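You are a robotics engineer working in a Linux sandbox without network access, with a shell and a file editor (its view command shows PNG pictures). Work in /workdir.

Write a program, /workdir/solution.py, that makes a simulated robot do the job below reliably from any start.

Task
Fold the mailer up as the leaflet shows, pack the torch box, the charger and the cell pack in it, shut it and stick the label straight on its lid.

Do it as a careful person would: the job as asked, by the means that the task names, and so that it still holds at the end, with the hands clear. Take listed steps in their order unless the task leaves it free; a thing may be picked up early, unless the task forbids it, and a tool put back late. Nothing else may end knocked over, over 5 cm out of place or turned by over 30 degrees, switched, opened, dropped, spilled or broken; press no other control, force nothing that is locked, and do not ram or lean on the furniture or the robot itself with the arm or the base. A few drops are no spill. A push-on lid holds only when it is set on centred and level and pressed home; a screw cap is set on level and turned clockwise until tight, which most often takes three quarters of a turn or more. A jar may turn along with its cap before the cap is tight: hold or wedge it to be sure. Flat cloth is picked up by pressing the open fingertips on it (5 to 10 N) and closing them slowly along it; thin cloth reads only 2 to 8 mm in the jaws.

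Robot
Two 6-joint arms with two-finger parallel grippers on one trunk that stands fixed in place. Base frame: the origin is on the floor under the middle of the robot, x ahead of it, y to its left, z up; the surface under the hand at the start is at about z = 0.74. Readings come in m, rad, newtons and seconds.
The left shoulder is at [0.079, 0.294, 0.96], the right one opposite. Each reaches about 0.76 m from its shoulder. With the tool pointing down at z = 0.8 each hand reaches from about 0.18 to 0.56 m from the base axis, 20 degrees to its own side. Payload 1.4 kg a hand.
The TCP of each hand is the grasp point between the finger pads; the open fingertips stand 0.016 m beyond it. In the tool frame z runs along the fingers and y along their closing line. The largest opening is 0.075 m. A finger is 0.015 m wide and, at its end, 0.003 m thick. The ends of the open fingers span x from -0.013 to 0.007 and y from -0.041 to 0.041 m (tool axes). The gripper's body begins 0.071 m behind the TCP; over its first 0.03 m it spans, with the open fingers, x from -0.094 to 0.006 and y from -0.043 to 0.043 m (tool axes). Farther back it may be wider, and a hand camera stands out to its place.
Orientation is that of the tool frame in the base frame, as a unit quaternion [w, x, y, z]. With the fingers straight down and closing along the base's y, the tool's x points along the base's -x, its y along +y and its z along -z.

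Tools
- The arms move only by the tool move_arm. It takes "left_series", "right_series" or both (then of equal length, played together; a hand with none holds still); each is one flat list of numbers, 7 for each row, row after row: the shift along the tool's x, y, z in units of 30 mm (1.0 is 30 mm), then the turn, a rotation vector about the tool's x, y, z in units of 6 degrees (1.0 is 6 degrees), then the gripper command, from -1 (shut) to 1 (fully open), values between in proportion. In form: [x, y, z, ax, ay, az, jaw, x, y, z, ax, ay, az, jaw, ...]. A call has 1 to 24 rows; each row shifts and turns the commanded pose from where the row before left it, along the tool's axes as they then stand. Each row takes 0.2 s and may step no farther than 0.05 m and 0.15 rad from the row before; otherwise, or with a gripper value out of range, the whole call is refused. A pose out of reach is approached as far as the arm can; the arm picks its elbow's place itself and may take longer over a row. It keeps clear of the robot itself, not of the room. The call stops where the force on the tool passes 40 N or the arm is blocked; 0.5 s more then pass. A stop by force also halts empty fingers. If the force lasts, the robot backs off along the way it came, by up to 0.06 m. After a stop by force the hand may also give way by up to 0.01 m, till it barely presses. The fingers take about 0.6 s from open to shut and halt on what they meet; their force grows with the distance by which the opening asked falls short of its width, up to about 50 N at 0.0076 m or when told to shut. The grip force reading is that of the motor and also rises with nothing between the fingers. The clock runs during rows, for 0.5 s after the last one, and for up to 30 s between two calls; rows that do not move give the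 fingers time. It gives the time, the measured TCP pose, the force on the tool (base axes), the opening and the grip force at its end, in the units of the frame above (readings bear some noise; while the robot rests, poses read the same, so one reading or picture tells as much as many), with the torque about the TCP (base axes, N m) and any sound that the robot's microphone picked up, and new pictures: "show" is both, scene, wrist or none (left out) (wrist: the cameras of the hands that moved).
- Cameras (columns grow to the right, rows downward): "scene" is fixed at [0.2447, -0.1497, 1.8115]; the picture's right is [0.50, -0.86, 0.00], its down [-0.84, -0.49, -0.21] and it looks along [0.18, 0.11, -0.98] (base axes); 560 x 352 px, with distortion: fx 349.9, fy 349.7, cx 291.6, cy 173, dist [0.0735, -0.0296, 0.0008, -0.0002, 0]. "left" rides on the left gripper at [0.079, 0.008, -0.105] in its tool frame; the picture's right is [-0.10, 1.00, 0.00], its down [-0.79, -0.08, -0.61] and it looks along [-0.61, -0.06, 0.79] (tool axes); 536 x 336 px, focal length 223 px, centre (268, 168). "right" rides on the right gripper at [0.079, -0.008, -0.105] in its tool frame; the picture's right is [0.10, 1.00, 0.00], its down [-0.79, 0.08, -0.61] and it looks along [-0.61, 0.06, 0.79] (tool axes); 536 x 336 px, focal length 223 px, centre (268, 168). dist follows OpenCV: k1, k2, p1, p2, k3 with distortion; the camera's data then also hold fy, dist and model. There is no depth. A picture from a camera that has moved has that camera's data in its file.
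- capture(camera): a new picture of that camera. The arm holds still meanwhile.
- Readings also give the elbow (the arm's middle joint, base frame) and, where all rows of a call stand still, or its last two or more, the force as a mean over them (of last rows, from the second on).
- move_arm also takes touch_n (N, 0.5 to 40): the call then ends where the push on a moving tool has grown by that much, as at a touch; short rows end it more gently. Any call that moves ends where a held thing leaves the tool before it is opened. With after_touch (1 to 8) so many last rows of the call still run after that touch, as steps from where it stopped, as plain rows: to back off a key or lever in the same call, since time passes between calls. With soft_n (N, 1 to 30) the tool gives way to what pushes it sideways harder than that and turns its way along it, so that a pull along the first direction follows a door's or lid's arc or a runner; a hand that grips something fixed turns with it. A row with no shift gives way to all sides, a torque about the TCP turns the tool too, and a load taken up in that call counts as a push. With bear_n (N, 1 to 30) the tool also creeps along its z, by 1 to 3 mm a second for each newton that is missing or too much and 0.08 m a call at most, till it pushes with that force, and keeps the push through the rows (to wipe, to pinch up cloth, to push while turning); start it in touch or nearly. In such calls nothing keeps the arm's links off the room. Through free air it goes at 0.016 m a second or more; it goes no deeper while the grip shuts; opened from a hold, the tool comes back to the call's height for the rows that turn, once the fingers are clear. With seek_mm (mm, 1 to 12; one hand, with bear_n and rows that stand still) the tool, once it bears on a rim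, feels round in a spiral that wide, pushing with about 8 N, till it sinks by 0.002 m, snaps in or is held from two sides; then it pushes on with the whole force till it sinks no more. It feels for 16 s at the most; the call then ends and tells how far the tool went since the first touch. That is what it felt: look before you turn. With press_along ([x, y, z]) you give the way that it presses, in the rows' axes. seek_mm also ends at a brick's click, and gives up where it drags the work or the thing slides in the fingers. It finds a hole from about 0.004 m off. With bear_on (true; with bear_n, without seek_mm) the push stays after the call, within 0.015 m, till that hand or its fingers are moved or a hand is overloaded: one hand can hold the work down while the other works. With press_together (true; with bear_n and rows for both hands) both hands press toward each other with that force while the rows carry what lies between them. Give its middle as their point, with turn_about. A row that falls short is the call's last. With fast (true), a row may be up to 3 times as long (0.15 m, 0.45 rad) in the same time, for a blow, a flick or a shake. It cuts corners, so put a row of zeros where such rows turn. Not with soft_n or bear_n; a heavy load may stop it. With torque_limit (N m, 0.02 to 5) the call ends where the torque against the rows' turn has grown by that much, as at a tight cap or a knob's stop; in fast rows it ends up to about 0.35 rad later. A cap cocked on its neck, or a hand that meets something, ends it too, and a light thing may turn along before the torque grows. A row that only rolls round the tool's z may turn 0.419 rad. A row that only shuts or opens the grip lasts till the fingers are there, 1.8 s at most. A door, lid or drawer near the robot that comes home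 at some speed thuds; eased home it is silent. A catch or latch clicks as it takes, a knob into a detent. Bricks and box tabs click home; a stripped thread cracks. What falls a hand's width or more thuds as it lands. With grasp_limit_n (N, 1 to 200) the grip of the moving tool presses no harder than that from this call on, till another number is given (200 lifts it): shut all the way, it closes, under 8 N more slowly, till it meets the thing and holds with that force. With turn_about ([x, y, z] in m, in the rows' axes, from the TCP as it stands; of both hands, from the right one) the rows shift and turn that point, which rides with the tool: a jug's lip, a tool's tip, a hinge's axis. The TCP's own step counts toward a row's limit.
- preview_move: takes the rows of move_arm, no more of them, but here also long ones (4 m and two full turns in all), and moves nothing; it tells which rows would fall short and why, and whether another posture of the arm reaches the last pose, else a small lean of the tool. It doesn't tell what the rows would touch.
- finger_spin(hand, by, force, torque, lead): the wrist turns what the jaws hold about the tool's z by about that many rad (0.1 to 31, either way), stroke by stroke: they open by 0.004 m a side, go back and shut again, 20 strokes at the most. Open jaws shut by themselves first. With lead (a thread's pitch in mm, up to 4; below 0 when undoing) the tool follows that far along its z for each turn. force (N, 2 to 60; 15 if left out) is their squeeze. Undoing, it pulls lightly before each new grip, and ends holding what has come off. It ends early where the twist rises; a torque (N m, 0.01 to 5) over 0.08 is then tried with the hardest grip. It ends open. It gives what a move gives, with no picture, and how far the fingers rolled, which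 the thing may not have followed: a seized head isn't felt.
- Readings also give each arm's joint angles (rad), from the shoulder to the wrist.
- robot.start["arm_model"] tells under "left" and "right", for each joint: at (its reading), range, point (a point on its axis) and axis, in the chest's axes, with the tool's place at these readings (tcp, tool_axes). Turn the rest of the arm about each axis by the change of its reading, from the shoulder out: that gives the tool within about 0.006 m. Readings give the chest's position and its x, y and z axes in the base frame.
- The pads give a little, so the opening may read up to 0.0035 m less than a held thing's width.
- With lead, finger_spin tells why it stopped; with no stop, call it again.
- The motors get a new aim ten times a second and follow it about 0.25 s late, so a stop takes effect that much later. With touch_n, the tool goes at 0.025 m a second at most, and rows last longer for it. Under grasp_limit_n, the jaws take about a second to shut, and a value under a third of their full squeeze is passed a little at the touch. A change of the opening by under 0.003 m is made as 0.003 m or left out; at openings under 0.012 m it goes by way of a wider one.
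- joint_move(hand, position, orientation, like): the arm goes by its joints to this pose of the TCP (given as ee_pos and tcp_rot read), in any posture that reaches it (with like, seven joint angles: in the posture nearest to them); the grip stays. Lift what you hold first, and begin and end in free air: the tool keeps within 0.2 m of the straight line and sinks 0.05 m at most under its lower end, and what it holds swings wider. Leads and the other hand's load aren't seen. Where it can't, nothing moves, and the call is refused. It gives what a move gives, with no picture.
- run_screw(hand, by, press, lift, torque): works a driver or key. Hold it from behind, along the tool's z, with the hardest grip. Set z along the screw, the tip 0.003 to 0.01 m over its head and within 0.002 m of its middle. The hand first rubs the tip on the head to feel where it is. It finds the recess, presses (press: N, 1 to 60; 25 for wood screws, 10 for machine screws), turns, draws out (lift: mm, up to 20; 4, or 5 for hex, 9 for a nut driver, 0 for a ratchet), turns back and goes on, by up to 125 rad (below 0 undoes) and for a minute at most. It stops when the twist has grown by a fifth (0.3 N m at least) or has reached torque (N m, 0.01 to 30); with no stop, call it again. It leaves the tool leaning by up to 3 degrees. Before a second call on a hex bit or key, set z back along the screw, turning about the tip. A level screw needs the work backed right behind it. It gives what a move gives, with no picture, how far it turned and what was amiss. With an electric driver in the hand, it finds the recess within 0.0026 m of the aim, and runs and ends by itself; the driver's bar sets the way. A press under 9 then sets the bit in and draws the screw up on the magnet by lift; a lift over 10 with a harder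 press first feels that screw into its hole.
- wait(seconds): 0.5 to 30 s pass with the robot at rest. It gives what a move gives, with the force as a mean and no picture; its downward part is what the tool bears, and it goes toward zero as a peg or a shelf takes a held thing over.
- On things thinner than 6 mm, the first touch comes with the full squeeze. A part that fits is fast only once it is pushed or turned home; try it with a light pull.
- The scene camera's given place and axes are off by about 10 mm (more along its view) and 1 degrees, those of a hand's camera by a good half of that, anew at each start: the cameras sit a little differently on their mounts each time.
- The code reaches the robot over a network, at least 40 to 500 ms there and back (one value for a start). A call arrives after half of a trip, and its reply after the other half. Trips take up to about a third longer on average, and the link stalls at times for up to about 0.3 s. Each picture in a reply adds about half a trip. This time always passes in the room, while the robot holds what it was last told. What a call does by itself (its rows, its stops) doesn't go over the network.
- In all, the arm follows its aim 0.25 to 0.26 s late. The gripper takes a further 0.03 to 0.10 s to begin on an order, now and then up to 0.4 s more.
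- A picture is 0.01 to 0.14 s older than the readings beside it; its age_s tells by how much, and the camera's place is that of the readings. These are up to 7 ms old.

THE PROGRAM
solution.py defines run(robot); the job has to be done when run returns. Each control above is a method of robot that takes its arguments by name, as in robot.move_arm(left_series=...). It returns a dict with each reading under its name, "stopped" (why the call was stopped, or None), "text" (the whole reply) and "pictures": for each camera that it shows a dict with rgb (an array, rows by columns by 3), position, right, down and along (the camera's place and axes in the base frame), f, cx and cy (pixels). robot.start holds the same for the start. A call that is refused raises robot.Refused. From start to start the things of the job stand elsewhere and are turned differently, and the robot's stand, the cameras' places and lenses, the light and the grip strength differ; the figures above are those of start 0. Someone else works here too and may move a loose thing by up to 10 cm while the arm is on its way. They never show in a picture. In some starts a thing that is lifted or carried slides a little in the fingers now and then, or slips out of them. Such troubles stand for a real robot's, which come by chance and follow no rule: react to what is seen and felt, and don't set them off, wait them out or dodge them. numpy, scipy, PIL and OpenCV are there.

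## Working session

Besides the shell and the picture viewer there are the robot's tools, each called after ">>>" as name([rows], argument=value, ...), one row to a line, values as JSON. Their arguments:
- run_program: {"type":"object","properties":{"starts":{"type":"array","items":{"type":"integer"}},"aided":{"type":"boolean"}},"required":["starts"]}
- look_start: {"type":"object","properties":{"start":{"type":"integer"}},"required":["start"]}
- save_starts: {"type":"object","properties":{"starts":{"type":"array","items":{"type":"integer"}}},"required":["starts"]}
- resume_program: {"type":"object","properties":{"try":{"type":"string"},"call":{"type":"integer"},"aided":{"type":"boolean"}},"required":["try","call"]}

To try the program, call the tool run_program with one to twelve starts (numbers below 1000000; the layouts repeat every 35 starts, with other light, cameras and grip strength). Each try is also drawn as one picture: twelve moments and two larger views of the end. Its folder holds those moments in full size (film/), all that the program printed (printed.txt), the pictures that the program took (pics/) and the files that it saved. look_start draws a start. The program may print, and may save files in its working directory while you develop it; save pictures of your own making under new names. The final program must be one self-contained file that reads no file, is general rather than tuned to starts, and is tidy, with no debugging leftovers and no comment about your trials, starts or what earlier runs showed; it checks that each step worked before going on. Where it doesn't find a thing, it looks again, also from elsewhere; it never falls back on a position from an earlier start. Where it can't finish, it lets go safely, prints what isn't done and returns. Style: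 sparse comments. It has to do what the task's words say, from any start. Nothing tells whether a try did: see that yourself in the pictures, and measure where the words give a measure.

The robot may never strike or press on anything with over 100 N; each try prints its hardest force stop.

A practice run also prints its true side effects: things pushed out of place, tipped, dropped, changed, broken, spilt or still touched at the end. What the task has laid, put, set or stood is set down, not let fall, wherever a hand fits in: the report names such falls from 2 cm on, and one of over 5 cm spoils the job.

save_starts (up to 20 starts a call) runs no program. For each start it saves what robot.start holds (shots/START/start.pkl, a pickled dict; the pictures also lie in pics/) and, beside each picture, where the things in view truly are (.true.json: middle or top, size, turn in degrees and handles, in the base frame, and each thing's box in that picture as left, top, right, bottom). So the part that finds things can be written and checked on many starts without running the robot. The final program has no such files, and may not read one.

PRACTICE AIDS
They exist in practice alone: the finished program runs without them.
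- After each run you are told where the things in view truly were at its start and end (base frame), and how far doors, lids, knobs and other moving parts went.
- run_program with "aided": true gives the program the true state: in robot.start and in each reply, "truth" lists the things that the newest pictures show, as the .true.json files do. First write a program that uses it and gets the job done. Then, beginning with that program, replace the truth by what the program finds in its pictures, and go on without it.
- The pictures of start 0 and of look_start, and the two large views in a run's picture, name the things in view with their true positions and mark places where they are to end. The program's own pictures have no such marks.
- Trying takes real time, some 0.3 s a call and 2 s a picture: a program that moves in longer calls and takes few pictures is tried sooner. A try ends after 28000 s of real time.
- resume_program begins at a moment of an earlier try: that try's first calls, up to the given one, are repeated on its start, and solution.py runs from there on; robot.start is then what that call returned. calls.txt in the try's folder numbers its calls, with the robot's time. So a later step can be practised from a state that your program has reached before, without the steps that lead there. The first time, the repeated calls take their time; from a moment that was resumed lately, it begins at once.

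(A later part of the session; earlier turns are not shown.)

```bash
cd /workdir && cat lib.py card.py
```

```text
import numpy as np
import cv2
from scipy.spatial.transform import Rotation as Rot
from scipy.optimize import least_squares, minimize

HANDS = L, R = 'left', 'right'
SIDE = {'left': 1, 'right': -1}
OTHER = {'left': 'right', 'right': 'left'}
TABLE = 0.74
TIP, PALM = np.array([0.003, 0, 0.016]), np.array([0.003, 0, -0.071])
DOWN = np.diag([-1., 1., -1.])
EX, EY, EZ = np.eye(3)
rad, deg = np.radians, np.degrees
norm = np.linalg.norm
cv2.setNumThreads(1)


def vec(*a):
    return np.array(a, float)


def unit(v):
    return np.asarray(v, float) / norm(v)


def rot(v):
    return cv2.Rodrigues(np.asarray(v, float))[0]


def rotvec(R):
    return Rot.from_matrix(R).as_rotvec()


def frame(p, R=np.eye(3)):
    T = np.eye(4)
    T[:3, :3], T[:3, 3] = R, p
    return T


def inv(T):
    return frame(-T[:3, :3].T @ T[:3, 3], T[:3, :3].T)


def apply(T, pts):
    return np.asarray(pts, float) @ T[:3, :3].T + T[:3, 3]


def blend(A, B, s):
    return frame(A[:3, 3] + s * (B[:3, 3] - A[:3, 3]), A[:3, :3] @ rot(s * rotvec(A[:3, :3].T @ B[:3, :3])))


def about(point, turn):
    R = rot(turn)
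    return frame(point - R @ point, R)


def twist(x):
    return frame(x[:3], rot(x[3:6]))


def flat(x, y, yaw, z=TABLE):
    return frame([x, y, z], rot(EZ * yaw))


def heading(T):
    return np.arctan2(T[1, 0], T[0, 0])


def spread(A, B):
    """How far a hand's corners lie apart in two poses."""
    corners = vec([0, 0, 0.016], [-0.09, 0, -0.08], [0.09, 0, -0.12])
    return norm(apply(A, corners) - apply(B, corners), axis=1).max()


def wrap(a):
    return (a + np.pi) % (2 * np.pi) - np.pi


def ori(back, lean_back=0, lean_side=0):
    """Fingers down with their slanted side toward `back`, then swung toward it and to its left (degrees)."""
    return rot(EZ * rad(back)) @ rot(EX * rad(lean_side)) @ rot(-EY * rad(lean_back)) @ DOWN


# Arm geometry; joints are (azimuth, shoulder, elbow, wrist pitch, wrist yaw, roll).
UPPER, FORE, FORE_TILT, WRIST = 0.264, np.hypot(0.245, 0.06), np.arctan2(0.06, 0.245), 0.074
HAND = vec(0.044, 0, 0.1663)
TOOL0 = vec([0, 0, 1], [0, 1, 0], [-1, 0, 0])
Q_LO = vec(-2.5, -1.535, 0.30, -1.535, -1.535, -2.059)
Q_HI = vec(2.5, 2.059, 3.054, 1.535, 1.535, 2.059)


def shoulder(hand):
    return vec(0.06, 0.3 * SIDE[hand], 0.96)


def links(hand, q):
    """Elbow, wrist pitch point, wrist centre and tool frame."""
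    A = rot(EZ * q[0])
    a = q[1] + q[2] - np.pi / 2
    elbow = shoulder(hand) + A @ vec(0.02 + UPPER * np.sin(q[1]), 0, UPPER * np.cos(q[1]))
    pitch = elbow + A @ vec(np.cos(a - FORE_TILT), 0, -np.sin(a - FORE_TILT)) * FORE
    R = A @ rot(EY * (a + q[3]))
    centre = pitch + R[:, 0] * WRIST
    R = R @ rot(EZ * q[4]) @ rot(EX * q[5]) @ TOOL0
    return elbow, pitch, centre, frame(centre + R @ HAND, R)


def fk(hand, q):
    return links(hand, q)[3]


def ik(hand, T):
    """Joint angles and their least margin to a limit (below 0: out of reach)."""
    R = T[:3, :3]
    w = T[:3, 3] - R @ HAND - shoulder(hand)
    az = np.arctan2(w[1], w[0])
    M = rot(-EZ * az) @ R @ TOOL0.T
    yaw = np.arcsin(np.clip(M[1, 0], -1, 1))
    pitch = np.arctan2(-M[2, 0], M[0, 0])
    roll = np.arctan2(-M[1, 2], M[1, 1])
    x = np.hypot(w[0], w[1]) - 0.02 - WRIST * np.cos(pitch)
    z = w[2] + WRIST * np.sin(pitch)
    d = np.hypot(x, z)
    c = (d * d - UPPER ** 2 - FORE ** 2) / (2 * UPPER * FORE)
    bend = np.arccos(np.clip(c, -1, 1))
    q1 = np.arctan2(x, z) - np.arctan2(FORE * np.sin(bend), UPPER + FORE * np.cos(bend))
    q2 = bend + FORE_TILT
    q = vec(az, q1, q2, wrap(pitch - (q1 + q2 - np.pi / 2)), yaw, roll)
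    margin = min((q - Q_LO).min(), (Q_HI - q).min())
    return q, min(margin, 6 * (UPPER + FORE - d))


def mounting(hand, flaws):
    return frame(flaws[6:9]) @ about(shoulder(hand), flaws[9:12])


def bent(hand, T, change):
    """The pose T with the joints changed."""
    q = ik(hand, T)[0]
    return fk(hand, q + change) @ inv(fk(hand, q)) @ T


STIFF = vec(80, 80, 80, 10, 10, 10)


def forcing(hand, T, force, point):
    """The command under which the soft arm rests at T while `point` (tool frame) pushes with `force`."""
    q = ik(hand, T)[0]
    J = np.array([apply(fk(hand, q + d), point) - apply(fk(hand, q), point) for d in np.eye(6) * 1e-4]) / 1e-4
    return bent(hand, T, J @ force / STIFF)


# Balls (x, y, z, radius) that fill the hand and a shut finger, in the tool frame, and the wrist, about its centre.
HAND_BALLS = vec([-10, 32, -82, 15], [-10, 0, -84, 15], [-10, -32, -82, 15], [-86, 33, -80, 13], [-86, 0, -82, 13],
                 [-86, -33, -80, 13], [-48, 0, -98, 33], [-44, 0, -135, 35], [90, 0, -127, 15], [56, 0, -104, 14]) / 1000
FINGER_BALLS = vec([4, 2, 13, 3], [-9, 2, 13, 3], [1, 4, 0, 5], [-22, 4, 0, 4], [0, 6, -16, 7], [-19, 6, -16, 6],
                   [-37, 5, -16, 5], [-3, 9, -35, 9], [-28, 8, -35, 8], [-52, 7, -35, 7], [-6, 12, -58, 12],
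                   [-38, 11, -58, 11], [-70, 10, -58, 10]) / 1000
WRIST_BALLS = vec([0, 0, 13, 33], [0, 0, 45, 33], [4, 0, 76, 32], [-22, 0, 72, 32], [-71, 0, 7, 49]) / 1000


def placed(T, balls):
    return np.c_[apply(T, balls[:, :3]), balls[:, 3]]


def body(hand, T, jaw=0):
    """The balls that fill an arm."""
    q = ik(hand, T)[0]
    elbow, pitch, centre, _ = links(hand, q)
    W = frame(centre, rot(EZ * q[0]) @ rot(EY * (q[1] + q[2] + q[3] - np.pi / 2)))
    finger = FINGER_BALLS + [0, jaw / 2, 0, 0]
    fore = [[*(pitch + s * (elbow - pitch)), 0.035] for s in (0.25, 0.5, 0.75, 1)]
    return np.vstack([placed(T, np.vstack([finger, finger * [1, -1, 1, 1], HAND_BALLS])), placed(W, WRIST_BALLS), fore])


def gap(a, b):
    return (norm(a[..., None, :3] - b[:, :3], axis=-1) - a[..., 3:] - b[:, 3]).min(axis=(-2, -1))


def trunk_gap(T):
    """Room left between a hand and the robot's platform."""
    body, camera = apply(T, [[-0.044, 0, -0.075], [0.079, 0, -0.105]])
    return min(max(body[0] - 0.225, body[2] - 0.97, abs(body[1]) - 0.49), max(camera[0] - 0.2, camera[2] - 0.86),
               *(norm(camera - shoulder(h)) - 0.115 for h in HANDS))


class Stuck(Exception):
    pass


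class Slipped(Exception):
    pass


class Rig:
    """Leads the hands by their true poses; `flaws` are the joints' offsets and the shift of each arm's foot."""

    def __init__(self, robot):
        self.robot, self.clicks, self.stopped = robot, 0, ''
        self.note(robot.start)
        self.flaws = {h: np.zeros(12) for h in HANDS}
        self.cmd = {h: self.pose(h) for h in HANDS}
        self.jaw = {h: self.width(h) for h in HANDS}

    def note(self, reply):
        self.last, self.pictures = reply, dict(reply.get('pictures') or {})
        self.clicks += sum(line.count('click') for line in reply['text'].splitlines() if 'heard' in line)
        return reply

    def wait(self, seconds):
        return self.note(self.robot.wait(seconds=seconds))

    def reading(self, hand):
        w, x, y, z = self.last[hand + '_tcp_rot']
        return frame(self.last[hand + '_ee_pos'], Rot.from_quat([x, y, z, w]).as_matrix())

    def truly(self, hand, T):
        return mounting(hand, self.flaws[hand]) @ bent(hand, T, self.flaws[hand][:6])

    def as_read(self, hand, T):
        return bent(hand, inv(mounting(hand, self.flaws[hand])) @ T, -self.flaws[hand][:6])

    def pose(self, hand):
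        return self.truly(hand, self.reading(hand))

    def reach(self, hand, T):
        T = self.as_read(hand, T)
        return min(trunk_gap(T), ik(hand, T)[1] / 5)

    def width(self, hand):
        return self.last[hand + '_width']

    def force(self, hand):
        return np.array(self.last[hand + '_ft_force'])

    def play(self, paths, tries=2, **options):
        """paths: hand -> equally long lists of (pose, opening)."""
        n = len(next(iter(paths.values())))
        size = int(np.ceil(n / np.ceil(n / 24)))
        pressing = {h: self.cmd[h] for h in HANDS if h not in paths and spread(self.cmd[h], self.pose(h)) > 0.015}
        for i in range(0, n, size):
            call = dict(options)
            for hand, path in paths.items():
                rows, T = [], self.as_read(hand, self.cmd[hand])
                for U, jaw in path[i:i + size]:
                    D = inv(T) @ self.as_read(hand, U)
                    shift, turn = D[:3, 3], rotvec(D[:3, :3])
                    step = np.r_[shift, turn] / max(1, norm(shift) / 0.049, norm(turn) / 0.149)
                    rows += [*(step[:3] / 0.03), *(deg(step[3:]) / 6), np.clip(jaw / 0.0375 - 1, -1, 1)]
                    T = T @ twist(step)
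                call[hand + '_series'] = [float(v) for v in rows]
                self.cmd[hand], self.jaw[hand] = U, jaw
            stopped = self.stopped = self.note(self.robot.move_arm(**call))['stopped'] or ''
            if stopped:
                self.cmd = {h: self.pose(h) for h in HANDS}
                if pressing:
                    self.move(**pressing)
                self.stopped = stopped
                break
            if 'short by' in self.last['text']:
                off = sum(np.array([spread(T, self.pose(h)) for T, _ in path[i:i + size]]) for h, path in paths.items())
                done = i + len(off) - int(np.argmin(off[::-1]))
                for hand, path in paths.items():
                    self.cmd[hand], self.jaw[hand] = path[done - 1]
                if done < n and tries:
                    self.play({h: path[done:] for h, path in paths.items()}, tries - 1, **options)
                break

    def move(self, step=0.03, turn=0.12, rest=0, left=None, right=None, **options):
        """Straight legs through waypoints, each a pose or (pose, opening); two hands keep in step."""
        ways = {h: w if isinstance(w, list) else [w] for h, w in (('left', left), ('right', right)) if w is not None}
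        now = {h: (self.cmd[h], self.jaw[h]) for h in ways}
        paths = {h: [] for h in ways}
        for k in range(max(map(len, ways.values()))):
            goal, n = {}, 1
            for h, w in ways.items():
                g = w[min(k, len(w) - 1)]
                goal[h] = g if isinstance(g, tuple) else (g, now[h][1])
                D = inv(now[h][0]) @ goal[h][0]
                n = max(n, int(np.ceil(max(norm(D[:3, 3]) / step, norm(rotvec(D[:3, :3])) / turn))))
            for h in ways:
                paths[h] += [(blend(now[h][0], goal[h][0], (i + 1) / n), goal[h][1]) for i in range(n)]
            now = goal
        for h in ways:
            paths[h] += [now[h]] * rest
        self.play(paths, **options)

    def go(self, hand, way, **options):
        self.move(**{hand: way}, **options)

    def insist(self, **move):
        """A move that is taken up again when it ends because card has shifted between the fingers."""
        for _ in range(3):
            self.move(**move)
            if 'held' not in self.stopped:
                return


# The mailer: panel -> (parent, hinge point, way out from the hinge, outline), flat, in mm; u is right, v toward the lid.
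def box(u0, u1, v0, v1):
    return [(u0, v0), (u1, v0), (u1, v1), (u0, v1)]


def blank():
    panels = {'floor': (None, (0, 61.5), (0, -1), box(-98.3, 98.3, -61.5, 61.5)),
              'F': ('floor', (0, -61.5), (0, -1), box(-95, 95, -123.5, -61.5)),
              'B': ('floor', (0, 61.5), (0, 1), box(-95, 95, 61.5, 124.2)),
              'lid': ('B', (0, 124.2), (0, 1), box(-87, 87, 124.2, 244)),
              'tuck': ('lid', (0, 244), (0, 1), [(82, 244), (82, 283), (76, 295), (64, 302),
                                                 (-64, 302), (-76, 295), (-82, 283), (-82, 244)])}
    ear = vec([95, 65], [148, 65], [151, 68], [151, 107], [127, 120.5], [95, 123])
    wing = vec([87, 127], [100, 131], [112, 140], [125, 156], [140, 179], [140, 221], [87, 239])
    for s, n in ((-1, 'L'), (1, 'R')):
        for name, parent, outline in ((n + 'o', 'floor', box(98.3, 161.4, -62.5, 62.5)),
                                      (n + 't', n + 'o', box(161.4, 168.1, -60, 60)),
                                      (n + 'i', n + 't', [(168.1, -59), (228.5, -56.5), (228.5, 56.5), (168.1, 59)]),
                                      (f'e{n}B', 'B', ear), (f'e{n}F', 'F', ear * [1, -1]), ('w' + n, 'lid', wing)):
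            outline = np.array(outline, float)
            panels[name] = (parent, (s * outline[0, 0], 0), (s, 0), outline * [s, 1])
    return {k: (p, vec(*h, 1.5) / 1000, np.cross(vec(*d, 0), EZ), np.c_[o, np.full(len(o), 1.5)] / 1000)
            for k, (p, h, d, o) in panels.items()}


PANELS = blank()
NAMES = list(PANELS)


def fold(angles):
    """Each panel's motion from the flat blank, for hinge angles in degrees."""
    out = {None: np.eye(4)}
    for name, (parent, point, axis, _) in PANELS.items():
        out[name] = out[parent] @ about(point, axis * rad(angles.get(name, 0)))
    del out[None]
    return out


def frames(M, angles):
    return M @ np.array(list(fold(angles).values()))


CORNERS = np.array([o[np.linspace(0, len(o) - 0.01, 8).astype(int)] for *_, o in PANELS.values()])
OUTLINES = CORNERS[..., :2]


def card_gap(balls, M, angles):
    """The room between each ball and each panel."""
    back = np.linalg.inv(frames(M, angles))
    p = np.einsum('kij,...j->...ki', back[:, :3, :3], balls[..., :3]) + back[:, :3, 3]
    edge = np.roll(OUTLINES, -1, 1) - OUTLINES
    d = p[..., None, :2] - OUTLINES
    along = np.clip((d * edge).sum(-1) / ((edge * edge).sum(-1) + 1e-12), 0, 1)
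    side = edge[..., 0] * d[..., 1] - edge[..., 1] * d[..., 0]
    outside = (side > 0).any(-1) & (side < 0).any(-1)
    beside = norm(d - along[..., None] * edge, axis=-1).min(-1) * outside
    return np.hypot(beside, p[..., 2] - 0.0015) - 0.0015 - balls[..., 3:]


def block_gap(balls, P, size):
    """The room between each ball and a block that stands at P."""
    p = np.abs(apply(inv(P), balls[..., :3]) - EZ * size[2] / 2) - np.array(size) / 2
    return norm(np.maximum(p, 0), axis=-1) + np.minimum(p[..., :2].max(-1), 0) * (p[..., 2] < 0) - balls[..., 3]
```

```bash
cd /workdir && mkdir -p old/v8 && cp lib.py card.py see.py world.py eyes.py hands.py sites.py job.py job2.py devh.py old/v8/ && cat see.py world.py
```

```text
SLOTS = [np.array(box(87.5, 93, 19, 45)) * [a, b] / 1000 for a in (-1, 1) for b in (-1, 1)]


def rim(spacing=0.007):
    """Points along the panels' edges: place, way out, panel, and whether they border a slot."""
    out = []
    loops = [(k, PANELS[name][3][:, :2], 1) for k, name in enumerate(NAMES)] + [(0, slot, -1) for slot in SLOTS]
    for k, loop, sign in loops:
        for a, b in zip(loop, np.roll(loop, -1, 0)):
            n, normal = int(norm(b - a) / spacing), unit([b[1] - a[1], a[0] - b[0], 0])
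            normal *= sign * np.sign(normal[:2] @ (a - loop.mean(0)))
            out += [[*(a + (b - a) * (i + 0.5) / n), 0.0015, *normal, k, sign < 0] for i in range(n)]
    out = np.array(out)
    return out[:, :3], out[:, 3:6], out[:, 6].astype(int), out[:, 7] > 0


def lineage(name):
    return [name] + lineage(PANELS[name][0]) if name else []


RIM, RIM_OUT, RIM_PANEL, RIM_SLOT = rim()
CARRIES = np.array([[hinge in lineage(name) for hinge in NAMES] for name in NAMES])
WINDING = np.sign(np.cross(CORNERS, np.roll(CORNERS, -1, 1))[..., 2].sum(1))
HINGE_POINTS, HINGE_AXES = (np.array([panel[k] for panel in PANELS.values()]) for k in (1, 2))


def turned(F, v):
    return np.einsum('nij,nj->ni', F[:, :3, :3], v)


def strike(G, rays, which=slice(None)):
    """The depth at which each ray meets each panel; G holds the panels' frames as the camera sees them."""
    G = G[which]
    V = CORNERS[which] @ G[:, :3, :3].transpose(0, 2, 1) + G[:, None, :3, 3]
    height = (V[:, 0] * G[:, :3, 2]).sum(1)
    sides = np.cross(V, np.roll(V, -1, 1)) * (np.sign(height) * WINDING[which])[:, None, None]
    inside = (np.float32(sides.reshape(-1, 3)) @ rays.T).reshape(len(G), 8, -1).min(1) >= 0
    return np.where(inside, np.float32(height[:, None]) / (np.float32(G[:, :3, 2]) @ rays.T + 1e-9), np.inf)


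def colour_cast(picture):
    """log(red / blue) of grey things."""
    rgb = cv2.GaussianBlur(np.float32(picture['rgb']) + 1, (0, 0), 1.5)
    hue = np.log(rgb[..., 0] / rgb[..., 2])[rgb.mean(2) > 70]
    low = np.percentile(hue, 15)
    return np.median(hue[(hue > low - 0.1) & (hue < low + 0.17)])


def pose_of(picture):
    U, _, V = np.linalg.svd(np.c_[picture['right'], picture['down'], picture['along']])
    return frame(picture['position'], U @ V)


class Shot:
    """A picture whose camera stands at T; `arms` are balls that may hide things in it."""

    def __init__(self, picture, T, cast, arms=()):
        self.T, self.rgb, self.cast, self.far = T, np.float32(picture['rgb']) + 1, cast, T[2, 3] > 1.4
        self.f, self.centre = vec(picture['f'], picture.get('fy', picture['f'])), vec(picture['cx'], picture['cy']) - 0.5
        self.dist = vec(*picture.get('dist', [0] * 5))
        self.soft = cv2.GaussianBlur(self.rgb, (0, 0), 0.8)
        self.light = self.rgb.mean(2)
        self.tan = self.rgb[..., 0] - self.rgb[..., 2] * np.float32(np.exp(cast))
        self.hue = np.log(self.soft[..., 0] / self.soft[..., 2]) - np.float32(cast)
        self.card = np.float32((self.hue > 0.22) & (self.hue < 0.8) & (self.light > 20))
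        self.arms = np.zeros(self.light.shape, np.uint8)
        for ball in arms:
            c = apply(inv(T), ball[:3])
            if c[2] > 2.2 * ball[3] and norm(c[:2]) < 1.6 * c[2]:
                cv2.circle(self.arms, tuple(int(v) for v in self.pixel(c)), int(self.f[0] * (ball[3] + 0.003) / c[2]) + 1, 1, -1)
        dark = np.uint8(self.soft.mean(2) < 0.55 * np.percentile(self.light, 60)) * (self.card == 0)
        self.hidden = np.float32(cv2.morphologyEx(dark, cv2.MORPH_OPEN, np.ones((5, 5))) | self.arms) * (1 - self.card)

    def pixel(self, c):
        x = c[..., :2] / np.maximum(c[..., 2:], 0.005)
        k1, k2, p1, p2, _ = self.dist
        r, a, b = np.minimum((x * x).sum(-1, keepdims=True), 2), x[..., :1], x[..., 1:]
        skew = np.concatenate([2 * p1 * a * b + p2 * (r + 2 * a * a), p1 * (r + 2 * b * b) + 2 * p2 * a * b], -1)
        return (x * (1 + k1 * r + k2 * r * r) + skew) * self.f + self.centre

    def project(self, X):
        return self.pixel(apply(inv(self.T), X))

    def rays(self, px):
        K = vec([self.f[0], 0, self.centre[0]], [0, self.f[1], self.centre[1]], [0, 0, 1])
        x = cv2.undistortPoints(np.reshape(px, (-1, 1, 2)).astype(float), K, self.dist)[:, 0]
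        return np.float32(np.c_[x, np.ones(len(x))])

    def ground(self, px, z):
        """Where pixels meet the level z."""
        d = self.rays(px) @ self.T[:3, :3].T
        return self.T[:3, 3] + d * ((z - self.T[2, 3]) / np.minimum(d[:, 2:], -0.02))

    def sample(self, image, px, outside=np.nan):
        px = np.float32(px).reshape(len(px), -1, 2)
        return cv2.remap(np.float32(image), px, None, cv2.INTER_LINEAR, borderValue=outside)

    def grid(self, F):
        """Rays round the mailer: whether each shows card (1), something else (-1) or an arm (0), and how bright."""
        size = np.array(self.light.shape[::-1])
        px = np.clip(self.project(np.vstack([apply(T, c) for T, c in zip(F, CORNERS)])), 0, size - 1)
        low, high = px.min(0), px.max(0)
        low, high = np.maximum(low - 0.3 * (high - low) - 10, 0), np.minimum(high + 0.3 * (high - low) + 10, size - 1)
        step = max(2, int(np.sqrt(np.prod(high - low) / 4500)))
        px = np.mgrid[int(low[0]):int(high[0]):step, int(low[1]):int(high[1]):step].reshape(2, -1)
        vote = cv2.blur(2 * self.card - 1 + self.hidden, (step, step))[px[1], px[0]]
        keep = (np.abs(vote) > 0.05) | (np.arange(len(vote)) == 0)
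        return self.rays(px.T[keep]), vote[keep], np.log(cv2.blur(self.light, (step, step))[px[1], px[0]][keep])

    def edges(self, G):
        """The rim points in view: panel, place, pixel, normal in the picture, and whether no card lies behind."""
        P = G[RIM_PANEL]
        X, out, up = turned(P, RIM) + P[:, :3, 3], turned(P, RIM_OUT), P[:, :3, 2]
        facing = -(up * X).sum(1) / norm(X, axis=1)
        X = X + up * (0.0015 * np.sign(facing) * np.where((out * X).sum(1) < 0, 0.5, 1))[:, None]
        px, size = self.pixel(X), np.array(self.light.shape[::-1])
        i = np.flatnonzero((np.abs(facing) > 0.12) & (X[:, 2] > 0.03) & (px > 4).all(1) & (px < size - 5).all(1))
        if not len(i):
            return i, X[i], px[i], px[i], i > 0
        X, out, up, px, panel = X[i], out[i], up[i], px[i], RIM_PANEL[i]
        along = self.pixel(X + 0.001 * np.cross(up, out)) - px
        normal = along[:, ::-1] * [1, -1] / norm(along, axis=1, keepdims=True)
        normal *= np.sign((normal * (self.pixel(X + 0.001 * out) - px)).sum(1, keepdims=True))
        inner, outer = (strike(G, self.rays(px + normal * s)) for s in (-2, 3))
        free = np.isinf(outer.min(0)) | RIM_SLOT[i]
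        behind = G[outer.argmin(0)]
        apart = np.abs(((X - behind[:, :3, 3]) * behind[:, :3, 2]).sum(1) - 0.0015) > 0.008
        creased = np.abs((behind[:, :3, 2] * up).sum(1)) < 0.9
        keep = (inner.argmin(0) == panel) & np.isfinite(inner.min(0)) & (free | (apart | creased) & (outer.min(0) > X[:, 2] - 0.008))
        return panel[keep], X[keep], px[keep], normal[keep], free[keep]

    def seek(self, px, normal, free, span):
        """How far along its normal each edge lies in the picture, and how much to trust that."""
        s = np.arange(-span - 5, span + 5.1, 0.5)
        line = px[:, None] + s[:, None] * normal[:, None]
        beside = normal[:, None, ::-1] * [1, -1]
        tan, light = (sum(self.sample(image, line + k * beside) for k in (-1, 0, 1)) / 3 for image in (self.tan, self.light))
        card, clear = self.sample(self.card, line, 0), 1 - self.sample(self.hidden, line, 1)

        def at(a, k):
            return a[:, 10 + k:a.shape[1] - 10 + k]
        outline = (at(tan, -3) - at(tan, 3)) / (0.38 * at(light, -6)) * at(card, -5) * at(clear, 6) * at(clear, 10)
        outline *= at(tan, 5) < 0.6 * at(tan, -5)
        shade = 2 * np.abs(np.log(at(light, -3) / at(light, 3))) * at(card, -6) * at(card, 8)
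        strength = np.nan_to_num(np.where(free[:, None], outline, shade))
        peak = (strength[:, 1:-1] >= strength[:, :-2]) & (strength[:, 1:-1] >= strength[:, 2:])
        score = np.minimum(strength[:, 1:-1], 0.6) * peak * np.exp(-0.7 * (s[11:-11] / span) ** 2)
        j, n = score.argmax(1) + 1, np.arange(len(px))
        a, b, c = strength[n, j - 1], strength[n, j], strength[n, j + 1]
        trust = np.where(free, b > 0.4, 0.3 * (b > 0.22)) * (score.max(1) > 0)
        return s[j + 10] + 0.25 * (a - c) / np.minimum(a - 2 * b + c, -1e-6), trust


class Fit:
    """Fits the mailer to pictures. Unknowns: its shift and turn, each hinge (rad), and each camera's twist."""
    SIZE = 3 + len(NAMES)

    def __init__(self, shots, M, angles, doubt):
        self.shots, self.M0, self.doubt = shots, M, doubt
        self.angles0 = np.array([angles.get(name, 0) for name in NAMES])
        self.x = np.zeros(len(doubt))
        self.grids = [shot.grid(frames(M, angles)) for shot in shots]

    def mailer(self, x=None):
        x = self.x if x is None else x
        return self.M0 @ flat(*x[:3], 0), dict(zip(NAMES, self.angles0 + deg(x[3:self.SIZE])))

    def views(self, x):
        F = frames(*self.mailer(x))
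        return [inv(shot.T @ twist(t)) @ F for shot, t in zip(self.shots, x[self.SIZE:].reshape(-1, 6))]

    def likeness(self, depths):
        """Card is to be covered, and each panel evenly lit."""
        total = 0
        for depth, (_, vote, light) in zip(depths, self.grids):
            hit = np.isfinite(depth.min(0))
            on = hit & (vote > 0.7)
            panel, light = depth[:, on].argmin(0), light[on]
            mean = np.bincount(panel, light, len(NAMES)) / np.maximum(np.bincount(panel, None, len(NAMES)), 1)
            total += vote[hit].sum() - 0.6 * np.minimum((light - mean[panel]) ** 2 / 0.09, 1).sum()
        return total

    def scan(self, k, scale):
        """Tries one unknown over its range."""
        moved = CARRIES[:, k - 3] if 3 <= k < self.SIZE else slice(None)
        depths = [strike(G, grid[0]) for G, grid in zip(self.views(self.x), self.grids)]
        best = (-np.inf, 0)
        for value in self.x[k] + np.linspace(-2.4, 2.4, 13) * scale * self.doubt[k]:
            x = np.where(np.arange(len(self.x)) == k, value, self.x)
            for depth, G, grid in zip(depths, self.views(x), self.grids):
                depth[moved] = strike(G, grid[0], moved)
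            best = max(best, (self.likeness(depths) - 2 * (value / self.doubt[k]) ** 2, value))
        self.x[k] = best[1]

    def refine(self, span):
        """One Gauss-Newton round on the edges found within `span` pixels."""
        rows, offsets, trusts, self.support = [], [], [], []
        for n, (shot, G) in enumerate(zip(self.shots, self.views(self.x))):
            panel, X, px, normal, free = shot.edges(G)
            if not len(panel):
                continue
            offset, trust = shot.seek(px, normal, free, span)
            slope = np.stack([((shot.pixel(X + 1e-4 * e) - px) * normal).sum(1) for e in np.eye(3)], 1) / 1e-4
            moment = np.cross(X, slope)
            M = inv(shot.T @ twist(self.x[self.SIZE + 6 * n:])) @ self.mailer()[0]
            axes = np.vstack([M[:3, 2], turned(G, HINGE_AXES)])
            points = np.vstack([M[:3, 3], turned(G, HINGE_POINTS) + G[:, :3, 3]])
            J = np.zeros((len(X), len(self.x)))
            J[:, :2] = slope @ M[:3, :2]
            J[:, 2:self.SIZE] = moment @ axes.T + slope @ np.cross(points, axes).T
            J[:, 3:self.SIZE] *= CARRIES[panel]
            J[:, self.SIZE + 6 * n:][:, :6] = -np.c_[slope, moment]
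            rows.append(J), offsets.append(offset), trusts.append(trust)
            self.support.append(((trust == 1) & (np.abs(offset) < 1.5))[free & (shot.sample(shot.hidden, px + 4 * normal)[:, 0] < 0.1)])
        prior = np.diag(np.maximum(self.doubt, 1e-6) ** -2.)
        self.H, step = 0 * prior, np.zeros(len(self.x))
        if rows:
            J, offset, trust = np.vstack(rows), np.concatenate(offsets), np.concatenate(trusts)
            for width in np.geomspace(span / 2, max(0.5, span / 5), 6):
                weight = 0.25 * trust / (1 + ((offset - J @ step) / width) ** 2) ** 2 / width ** 2
                self.H = J.T @ (J * weight[:, None])
                step = np.linalg.solve(self.H + prior, J.T @ (weight * offset) - prior @ self.x)
        self.x += step
        self.error = np.sqrt(np.diag(np.linalg.inv(self.H + prior)))

    def solve(self):
        coarse = np.r_[0.003, 0.003, 0.02, [0.08] * len(NAMES), ([0.1] * 3 + [0.03] * 3) * len(self.shots)]
        for scale in (1, 0.5, 0.25):
            for k in np.flatnonzero(self.doubt * scale > coarse / 2):
                self.scan(k, scale)
        for span in (12, 8, 5, 3, 3):
            self.refine(span)
        support = np.concatenate(self.support + [np.zeros(1)])
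        self.found, self.quality = support.sum(), support.mean()
        return self


def slab(width, length, *heights):
    return [(a * width / 2000, b * length / 2000, z / 1000) for a in (-1, 1) for b in (-1, 1) for z in heights]


SHAPE = {'torch box': vec(*slab(40, 72, 0, 26)), 'cell pack': vec(*slab(36, 52, 0, 24)),
         'charger': vec(*slab(32, 80, 9), *slab(26, 78, 22)), 'label': vec(*slab(95, 95, 0))}
WAYS = np.c_[np.cos(np.arange(24) * np.pi / 12), np.sin(np.arange(24) * np.pi / 12)]


def colour_mask(shot, name):
    if name == 'torch box':
        return (shot.hue < -0.25) & (shot.light > 25)
    if name == 'cell pack':
        blue = np.where((shot.hue > 0.45) & (shot.light > 25), shot.soft[..., 2] * np.exp(shot.cast / 2) / shot.soft[..., 1], 1)
        _, labels = cv2.connectedComponents(np.uint8(blue < (0.57 if shot.far else 0.68)))
        return np.isin(labels, labels[blue < 0.55]) & (labels > 0)
    light = np.where(shot.hidden > 0, np.median(shot.light[shot.hidden == 0]), shot.light)
    small = np.uint8(np.minimum(cv2.resize(light, None, fx=0.25, fy=0.25, interpolation=cv2.INTER_AREA), 255))
    ground = cv2.resize(cv2.medianBlur(small, 21 if shot.far else 45), light.shape[::-1])
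    return (shot.light > (1.17 if name == 'charger' else 1.23) * ground) & (np.abs(shot.hue) < 0.2) & (shot.arms == 0)


def patches(mask, reach):
    """The pixels of each group of marks; single specks are left out."""
    _, labels, stats, _ = cv2.connectedComponentsWithStats(np.uint8(mask))
    mask = mask & (stats[labels, cv2.CC_STAT_AREA] > 3)
    _, labels, stats, _ = cv2.connectedComponentsWithStats(cv2.dilate(np.uint8(mask), np.ones((reach, reach))))
    return [np.argwhere((labels == k) & mask)[:, ::-1] for k in np.flatnonzero(stats[:, cv2.CC_STAT_AREA] > 50)[1:]]


def sightings(shot, name, level, far_end):
    """Each patch that may be the thing, standing at `level`: its misfit (m) and place, best first."""
    shape, found, (rows, columns) = SHAPE[name], [], shot.light.shape
    top = shape[shape[:, 2] == shape[:, 2].max()]
    ahead = shot.ground(np.mgrid[1:rows:2, 1:columns:2][::-1].reshape(2, -1).T, level)[:, 0]
    beyond = cv2.resize(np.uint8(ahead > far_end).reshape(rows // 2, -1), (columns, rows)) * (name in ('charger', 'label'))
    for patch in patches(colour_mask(shot, name) & (beyond == 0), 2 if shot.far or name == 'label' else 5):
        px = np.float32(cv2.convexHull(np.int32(patch))[:, 0])
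        (x, y), sides, _ = cv2.minAreaRect(np.float32(shot.ground(px, level + shape[:, 2].mean())[:, :2]))
        if not (0.6 < max(sides) / np.ptp(shape[:, 1]) < 2.2 and min(sides) > 0.5 * np.ptp(shape[:, 0]) and 0.15 < x < far_end and abs(y) < 0.66):
            continue
        extent = px @ WAYS.T
        ends = px[extent.argmax(0)]
        clear = shot.sample(shot.arms | beyond, ends + 3 * WAYS, 1)[:, 0] < 0.5
        if clear.sum() < 13:
            continue

        def misfit(p):
            off, lit = ((shot.project(apply(flat(*p[:3], level), s)) @ WAYS.T).max(0) + p[3] - extent.max(0) for s in (shape, top))
            if name == 'charger':
                off = 0.15 * off + 0.85 * np.clip(0, lit, off)
            return np.r_[np.where(clear, off, np.minimum(off, 0)), 1.5 * (p[3] + 0.4)]
        best = min((least_squares(misfit, [x, y, yaw, 0], x_scale=[0.001, 0.001, 0.03, 1], loss='soft_l1', max_nfev=15)
                    for yaw in (0, 1, 2)), key=lambda o: o.cost)
        P = flat(*best.x[:3], level)
        found.append((np.sqrt(np.mean(best.fun ** 2)) * apply(inv(shot.T), P[:3, 3])[2] / shot.f[0], P))
    return sorted(found, key=lambda f: f[0])


SIZE = {'torch box': (0.04, 0.072, 0.026), 'charger': (0.032, 0.08, 0.022), 'cell pack': (0.036, 0.052, 0.024),
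        'feeder': (0.12, 0.142, 0.078), 'leaflet': (0.4, 2, 0.3)}
ITEMS = ('torch box', 'charger', 'cell pack')


def aside(hand, z=0.95):
    return frame([0.31, 0.36 * SIDE[hand], z], DOWN)


class Room(Rig):
    """Knows where things are, and leads the arms round them."""

    def __init__(self, robot):
        super().__init__(robot)
        self.M, self.angle, self.things, self.level, self.wall = None, {}, {}, TABLE + 0.085, -0.5
        self.load, self.girth = {h: np.zeros((0, 4)) for h in HANDS}, {h: 0 for h in HANDS}

    def arm(self, hand, T, jaw):
        return np.vstack([placed(T, self.load[hand]), body(hand, T, jaw)])

    def room(self, hand, poses, jaw):
        """For each pose, the least room between the arm and anything else."""
        balls = np.array([self.arm(hand, T, jaw) for T in poses])
        mate = OTHER[hand]
        gaps = [gap(balls, self.arm(mate, self.pose(mate), self.jaw[mate])), *((balls[..., 1:3] - balls[..., 3:]).min(1) - [self.wall, self.level]).T]
        if self.M is not None:
            gaps.append(card_gap(balls[:, :-3], self.M, self.angle).min(axis=(1, 2)))
        gaps += [block_gap(balls, P, SIZE[name]).min(-1) for name, P in self.things.items()]
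        return np.min(gaps, axis=0)

    def route(self, hand, goal, jaw, margin):
        """By how much the best way to the goal misses the margin, and its poses."""
        start = self.cmd[hand]
        ends = self.room(hand, [start, goal], jaw)
        slack = min(0.004, self.reach(hand, goal), self.reach(hand, start))

        def lay(stops):
            q = [ik(hand, T)[0] for T in stops]
            path = []
            for a, b, T in zip(q, q[1:], stops[1:]):
                n = int(np.abs(b - a).max() / 0.09) + 1
                path += [fk(hand, a + (b - a) * i / n) for i in range(1, n)] + [T]
            return path

        def shortfall(path):
            away = np.array([[spread(T, E) for T in path] for E in (start, goal)])
            need = np.minimum(margin, (ends[:, None] + 0.2 * away).min(0) - 0.003)
            return max(0, (need - self.room(hand, path, jaw)).max(), 3 * (slack - min(self.reach(hand, T) for T in path)))

        def steps_off(E, room):
            lifts = [vec(-x, y * SIDE[hand], z) for x in (0, 0.05) for y in (0, 0.08, 0.16) for z in (0, 0.05, 0.11)][1:]
            offers = [frame(d) @ E for d in lifts] + [E @ frame(-EZ * 0.07)]
            return [[]] + [[T] for T in offers if self.reach(hand, T) > 0.005 and self.room(hand, [T], jaw)[0] > min(margin, room + 0.008)]

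        direct = lay([start, goal])
        best = (shortfall(direct), direct)
        if best[0] > 0:
            leave, come = steps_off(start, ends[0]), steps_off(goal, ends[1])
            between = [[], [aside(hand, 0.88)], [aside(hand, 0.96)]]
            ways = [[start, *a, *m, *b, goal] for a in leave for b in come for m in between]
            q = {id(T): ik(hand, T)[0] for way in leave + come + between + [[start, goal]] for T in way}
            ways.sort(key=lambda way: sum(norm((q[id(a)] - q[id(b)]) * [2, 2, 2, 1, 1, 0.5]) for a, b in zip(way, way[1:])))
            for way in ways[1:10] + ways[10::max(1, len(ways) // 50)]:
                path = lay(way)
                best = min(best, (shortfall(path), path), key=lambda b: b[0])
                if best[0] == 0:
                    break
        return best

    def check_load(self, hand):
        if self.girth[hand] and self.width(hand) < self.girth[hand] - 0.012:
            raise Slipped

    def travel_both(self, left, right):
        """Each is a pose and an opening."""
        if gap(body(L, *left), body(R, self.pose(R))) < 0.07:
            self.travel(R, aside(R), exact=False)
        self.travel(L, *left)
        self.travel(R, *right)

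    def travel(self, hand, goal, jaw=None, exact=True):
        """Through free air to the goal; there the command is matched to the pose again."""
        jaw = self.jaw[hand] if jaw is None else jaw
        for margin in (0.025, 0.045, 0.07):
            miss, path = self.route(hand, goal, max(jaw, self.jaw[hand]), margin)
            if miss > 0.002: self.say('ROUTE', hand, miss)  #d
            self.go(hand, [(T, jaw) for T in path], step=0.04, turn=0.14, rest=1, tries=1)
            self.check_load(hand)
            if not self.stopped and spread(self.pose(hand), goal) < 0.04:
                break
            self.cmd[hand] = self.pose(hand)
        else:
            raise Stuck(f'the {hand} arm cannot get through')
        if exact and spread(self.pose(hand), goal) > 0.002:
            self.cmd[hand] = self.pose(hand)
            self.go(hand, goal, step=0.01, rest=1)
```

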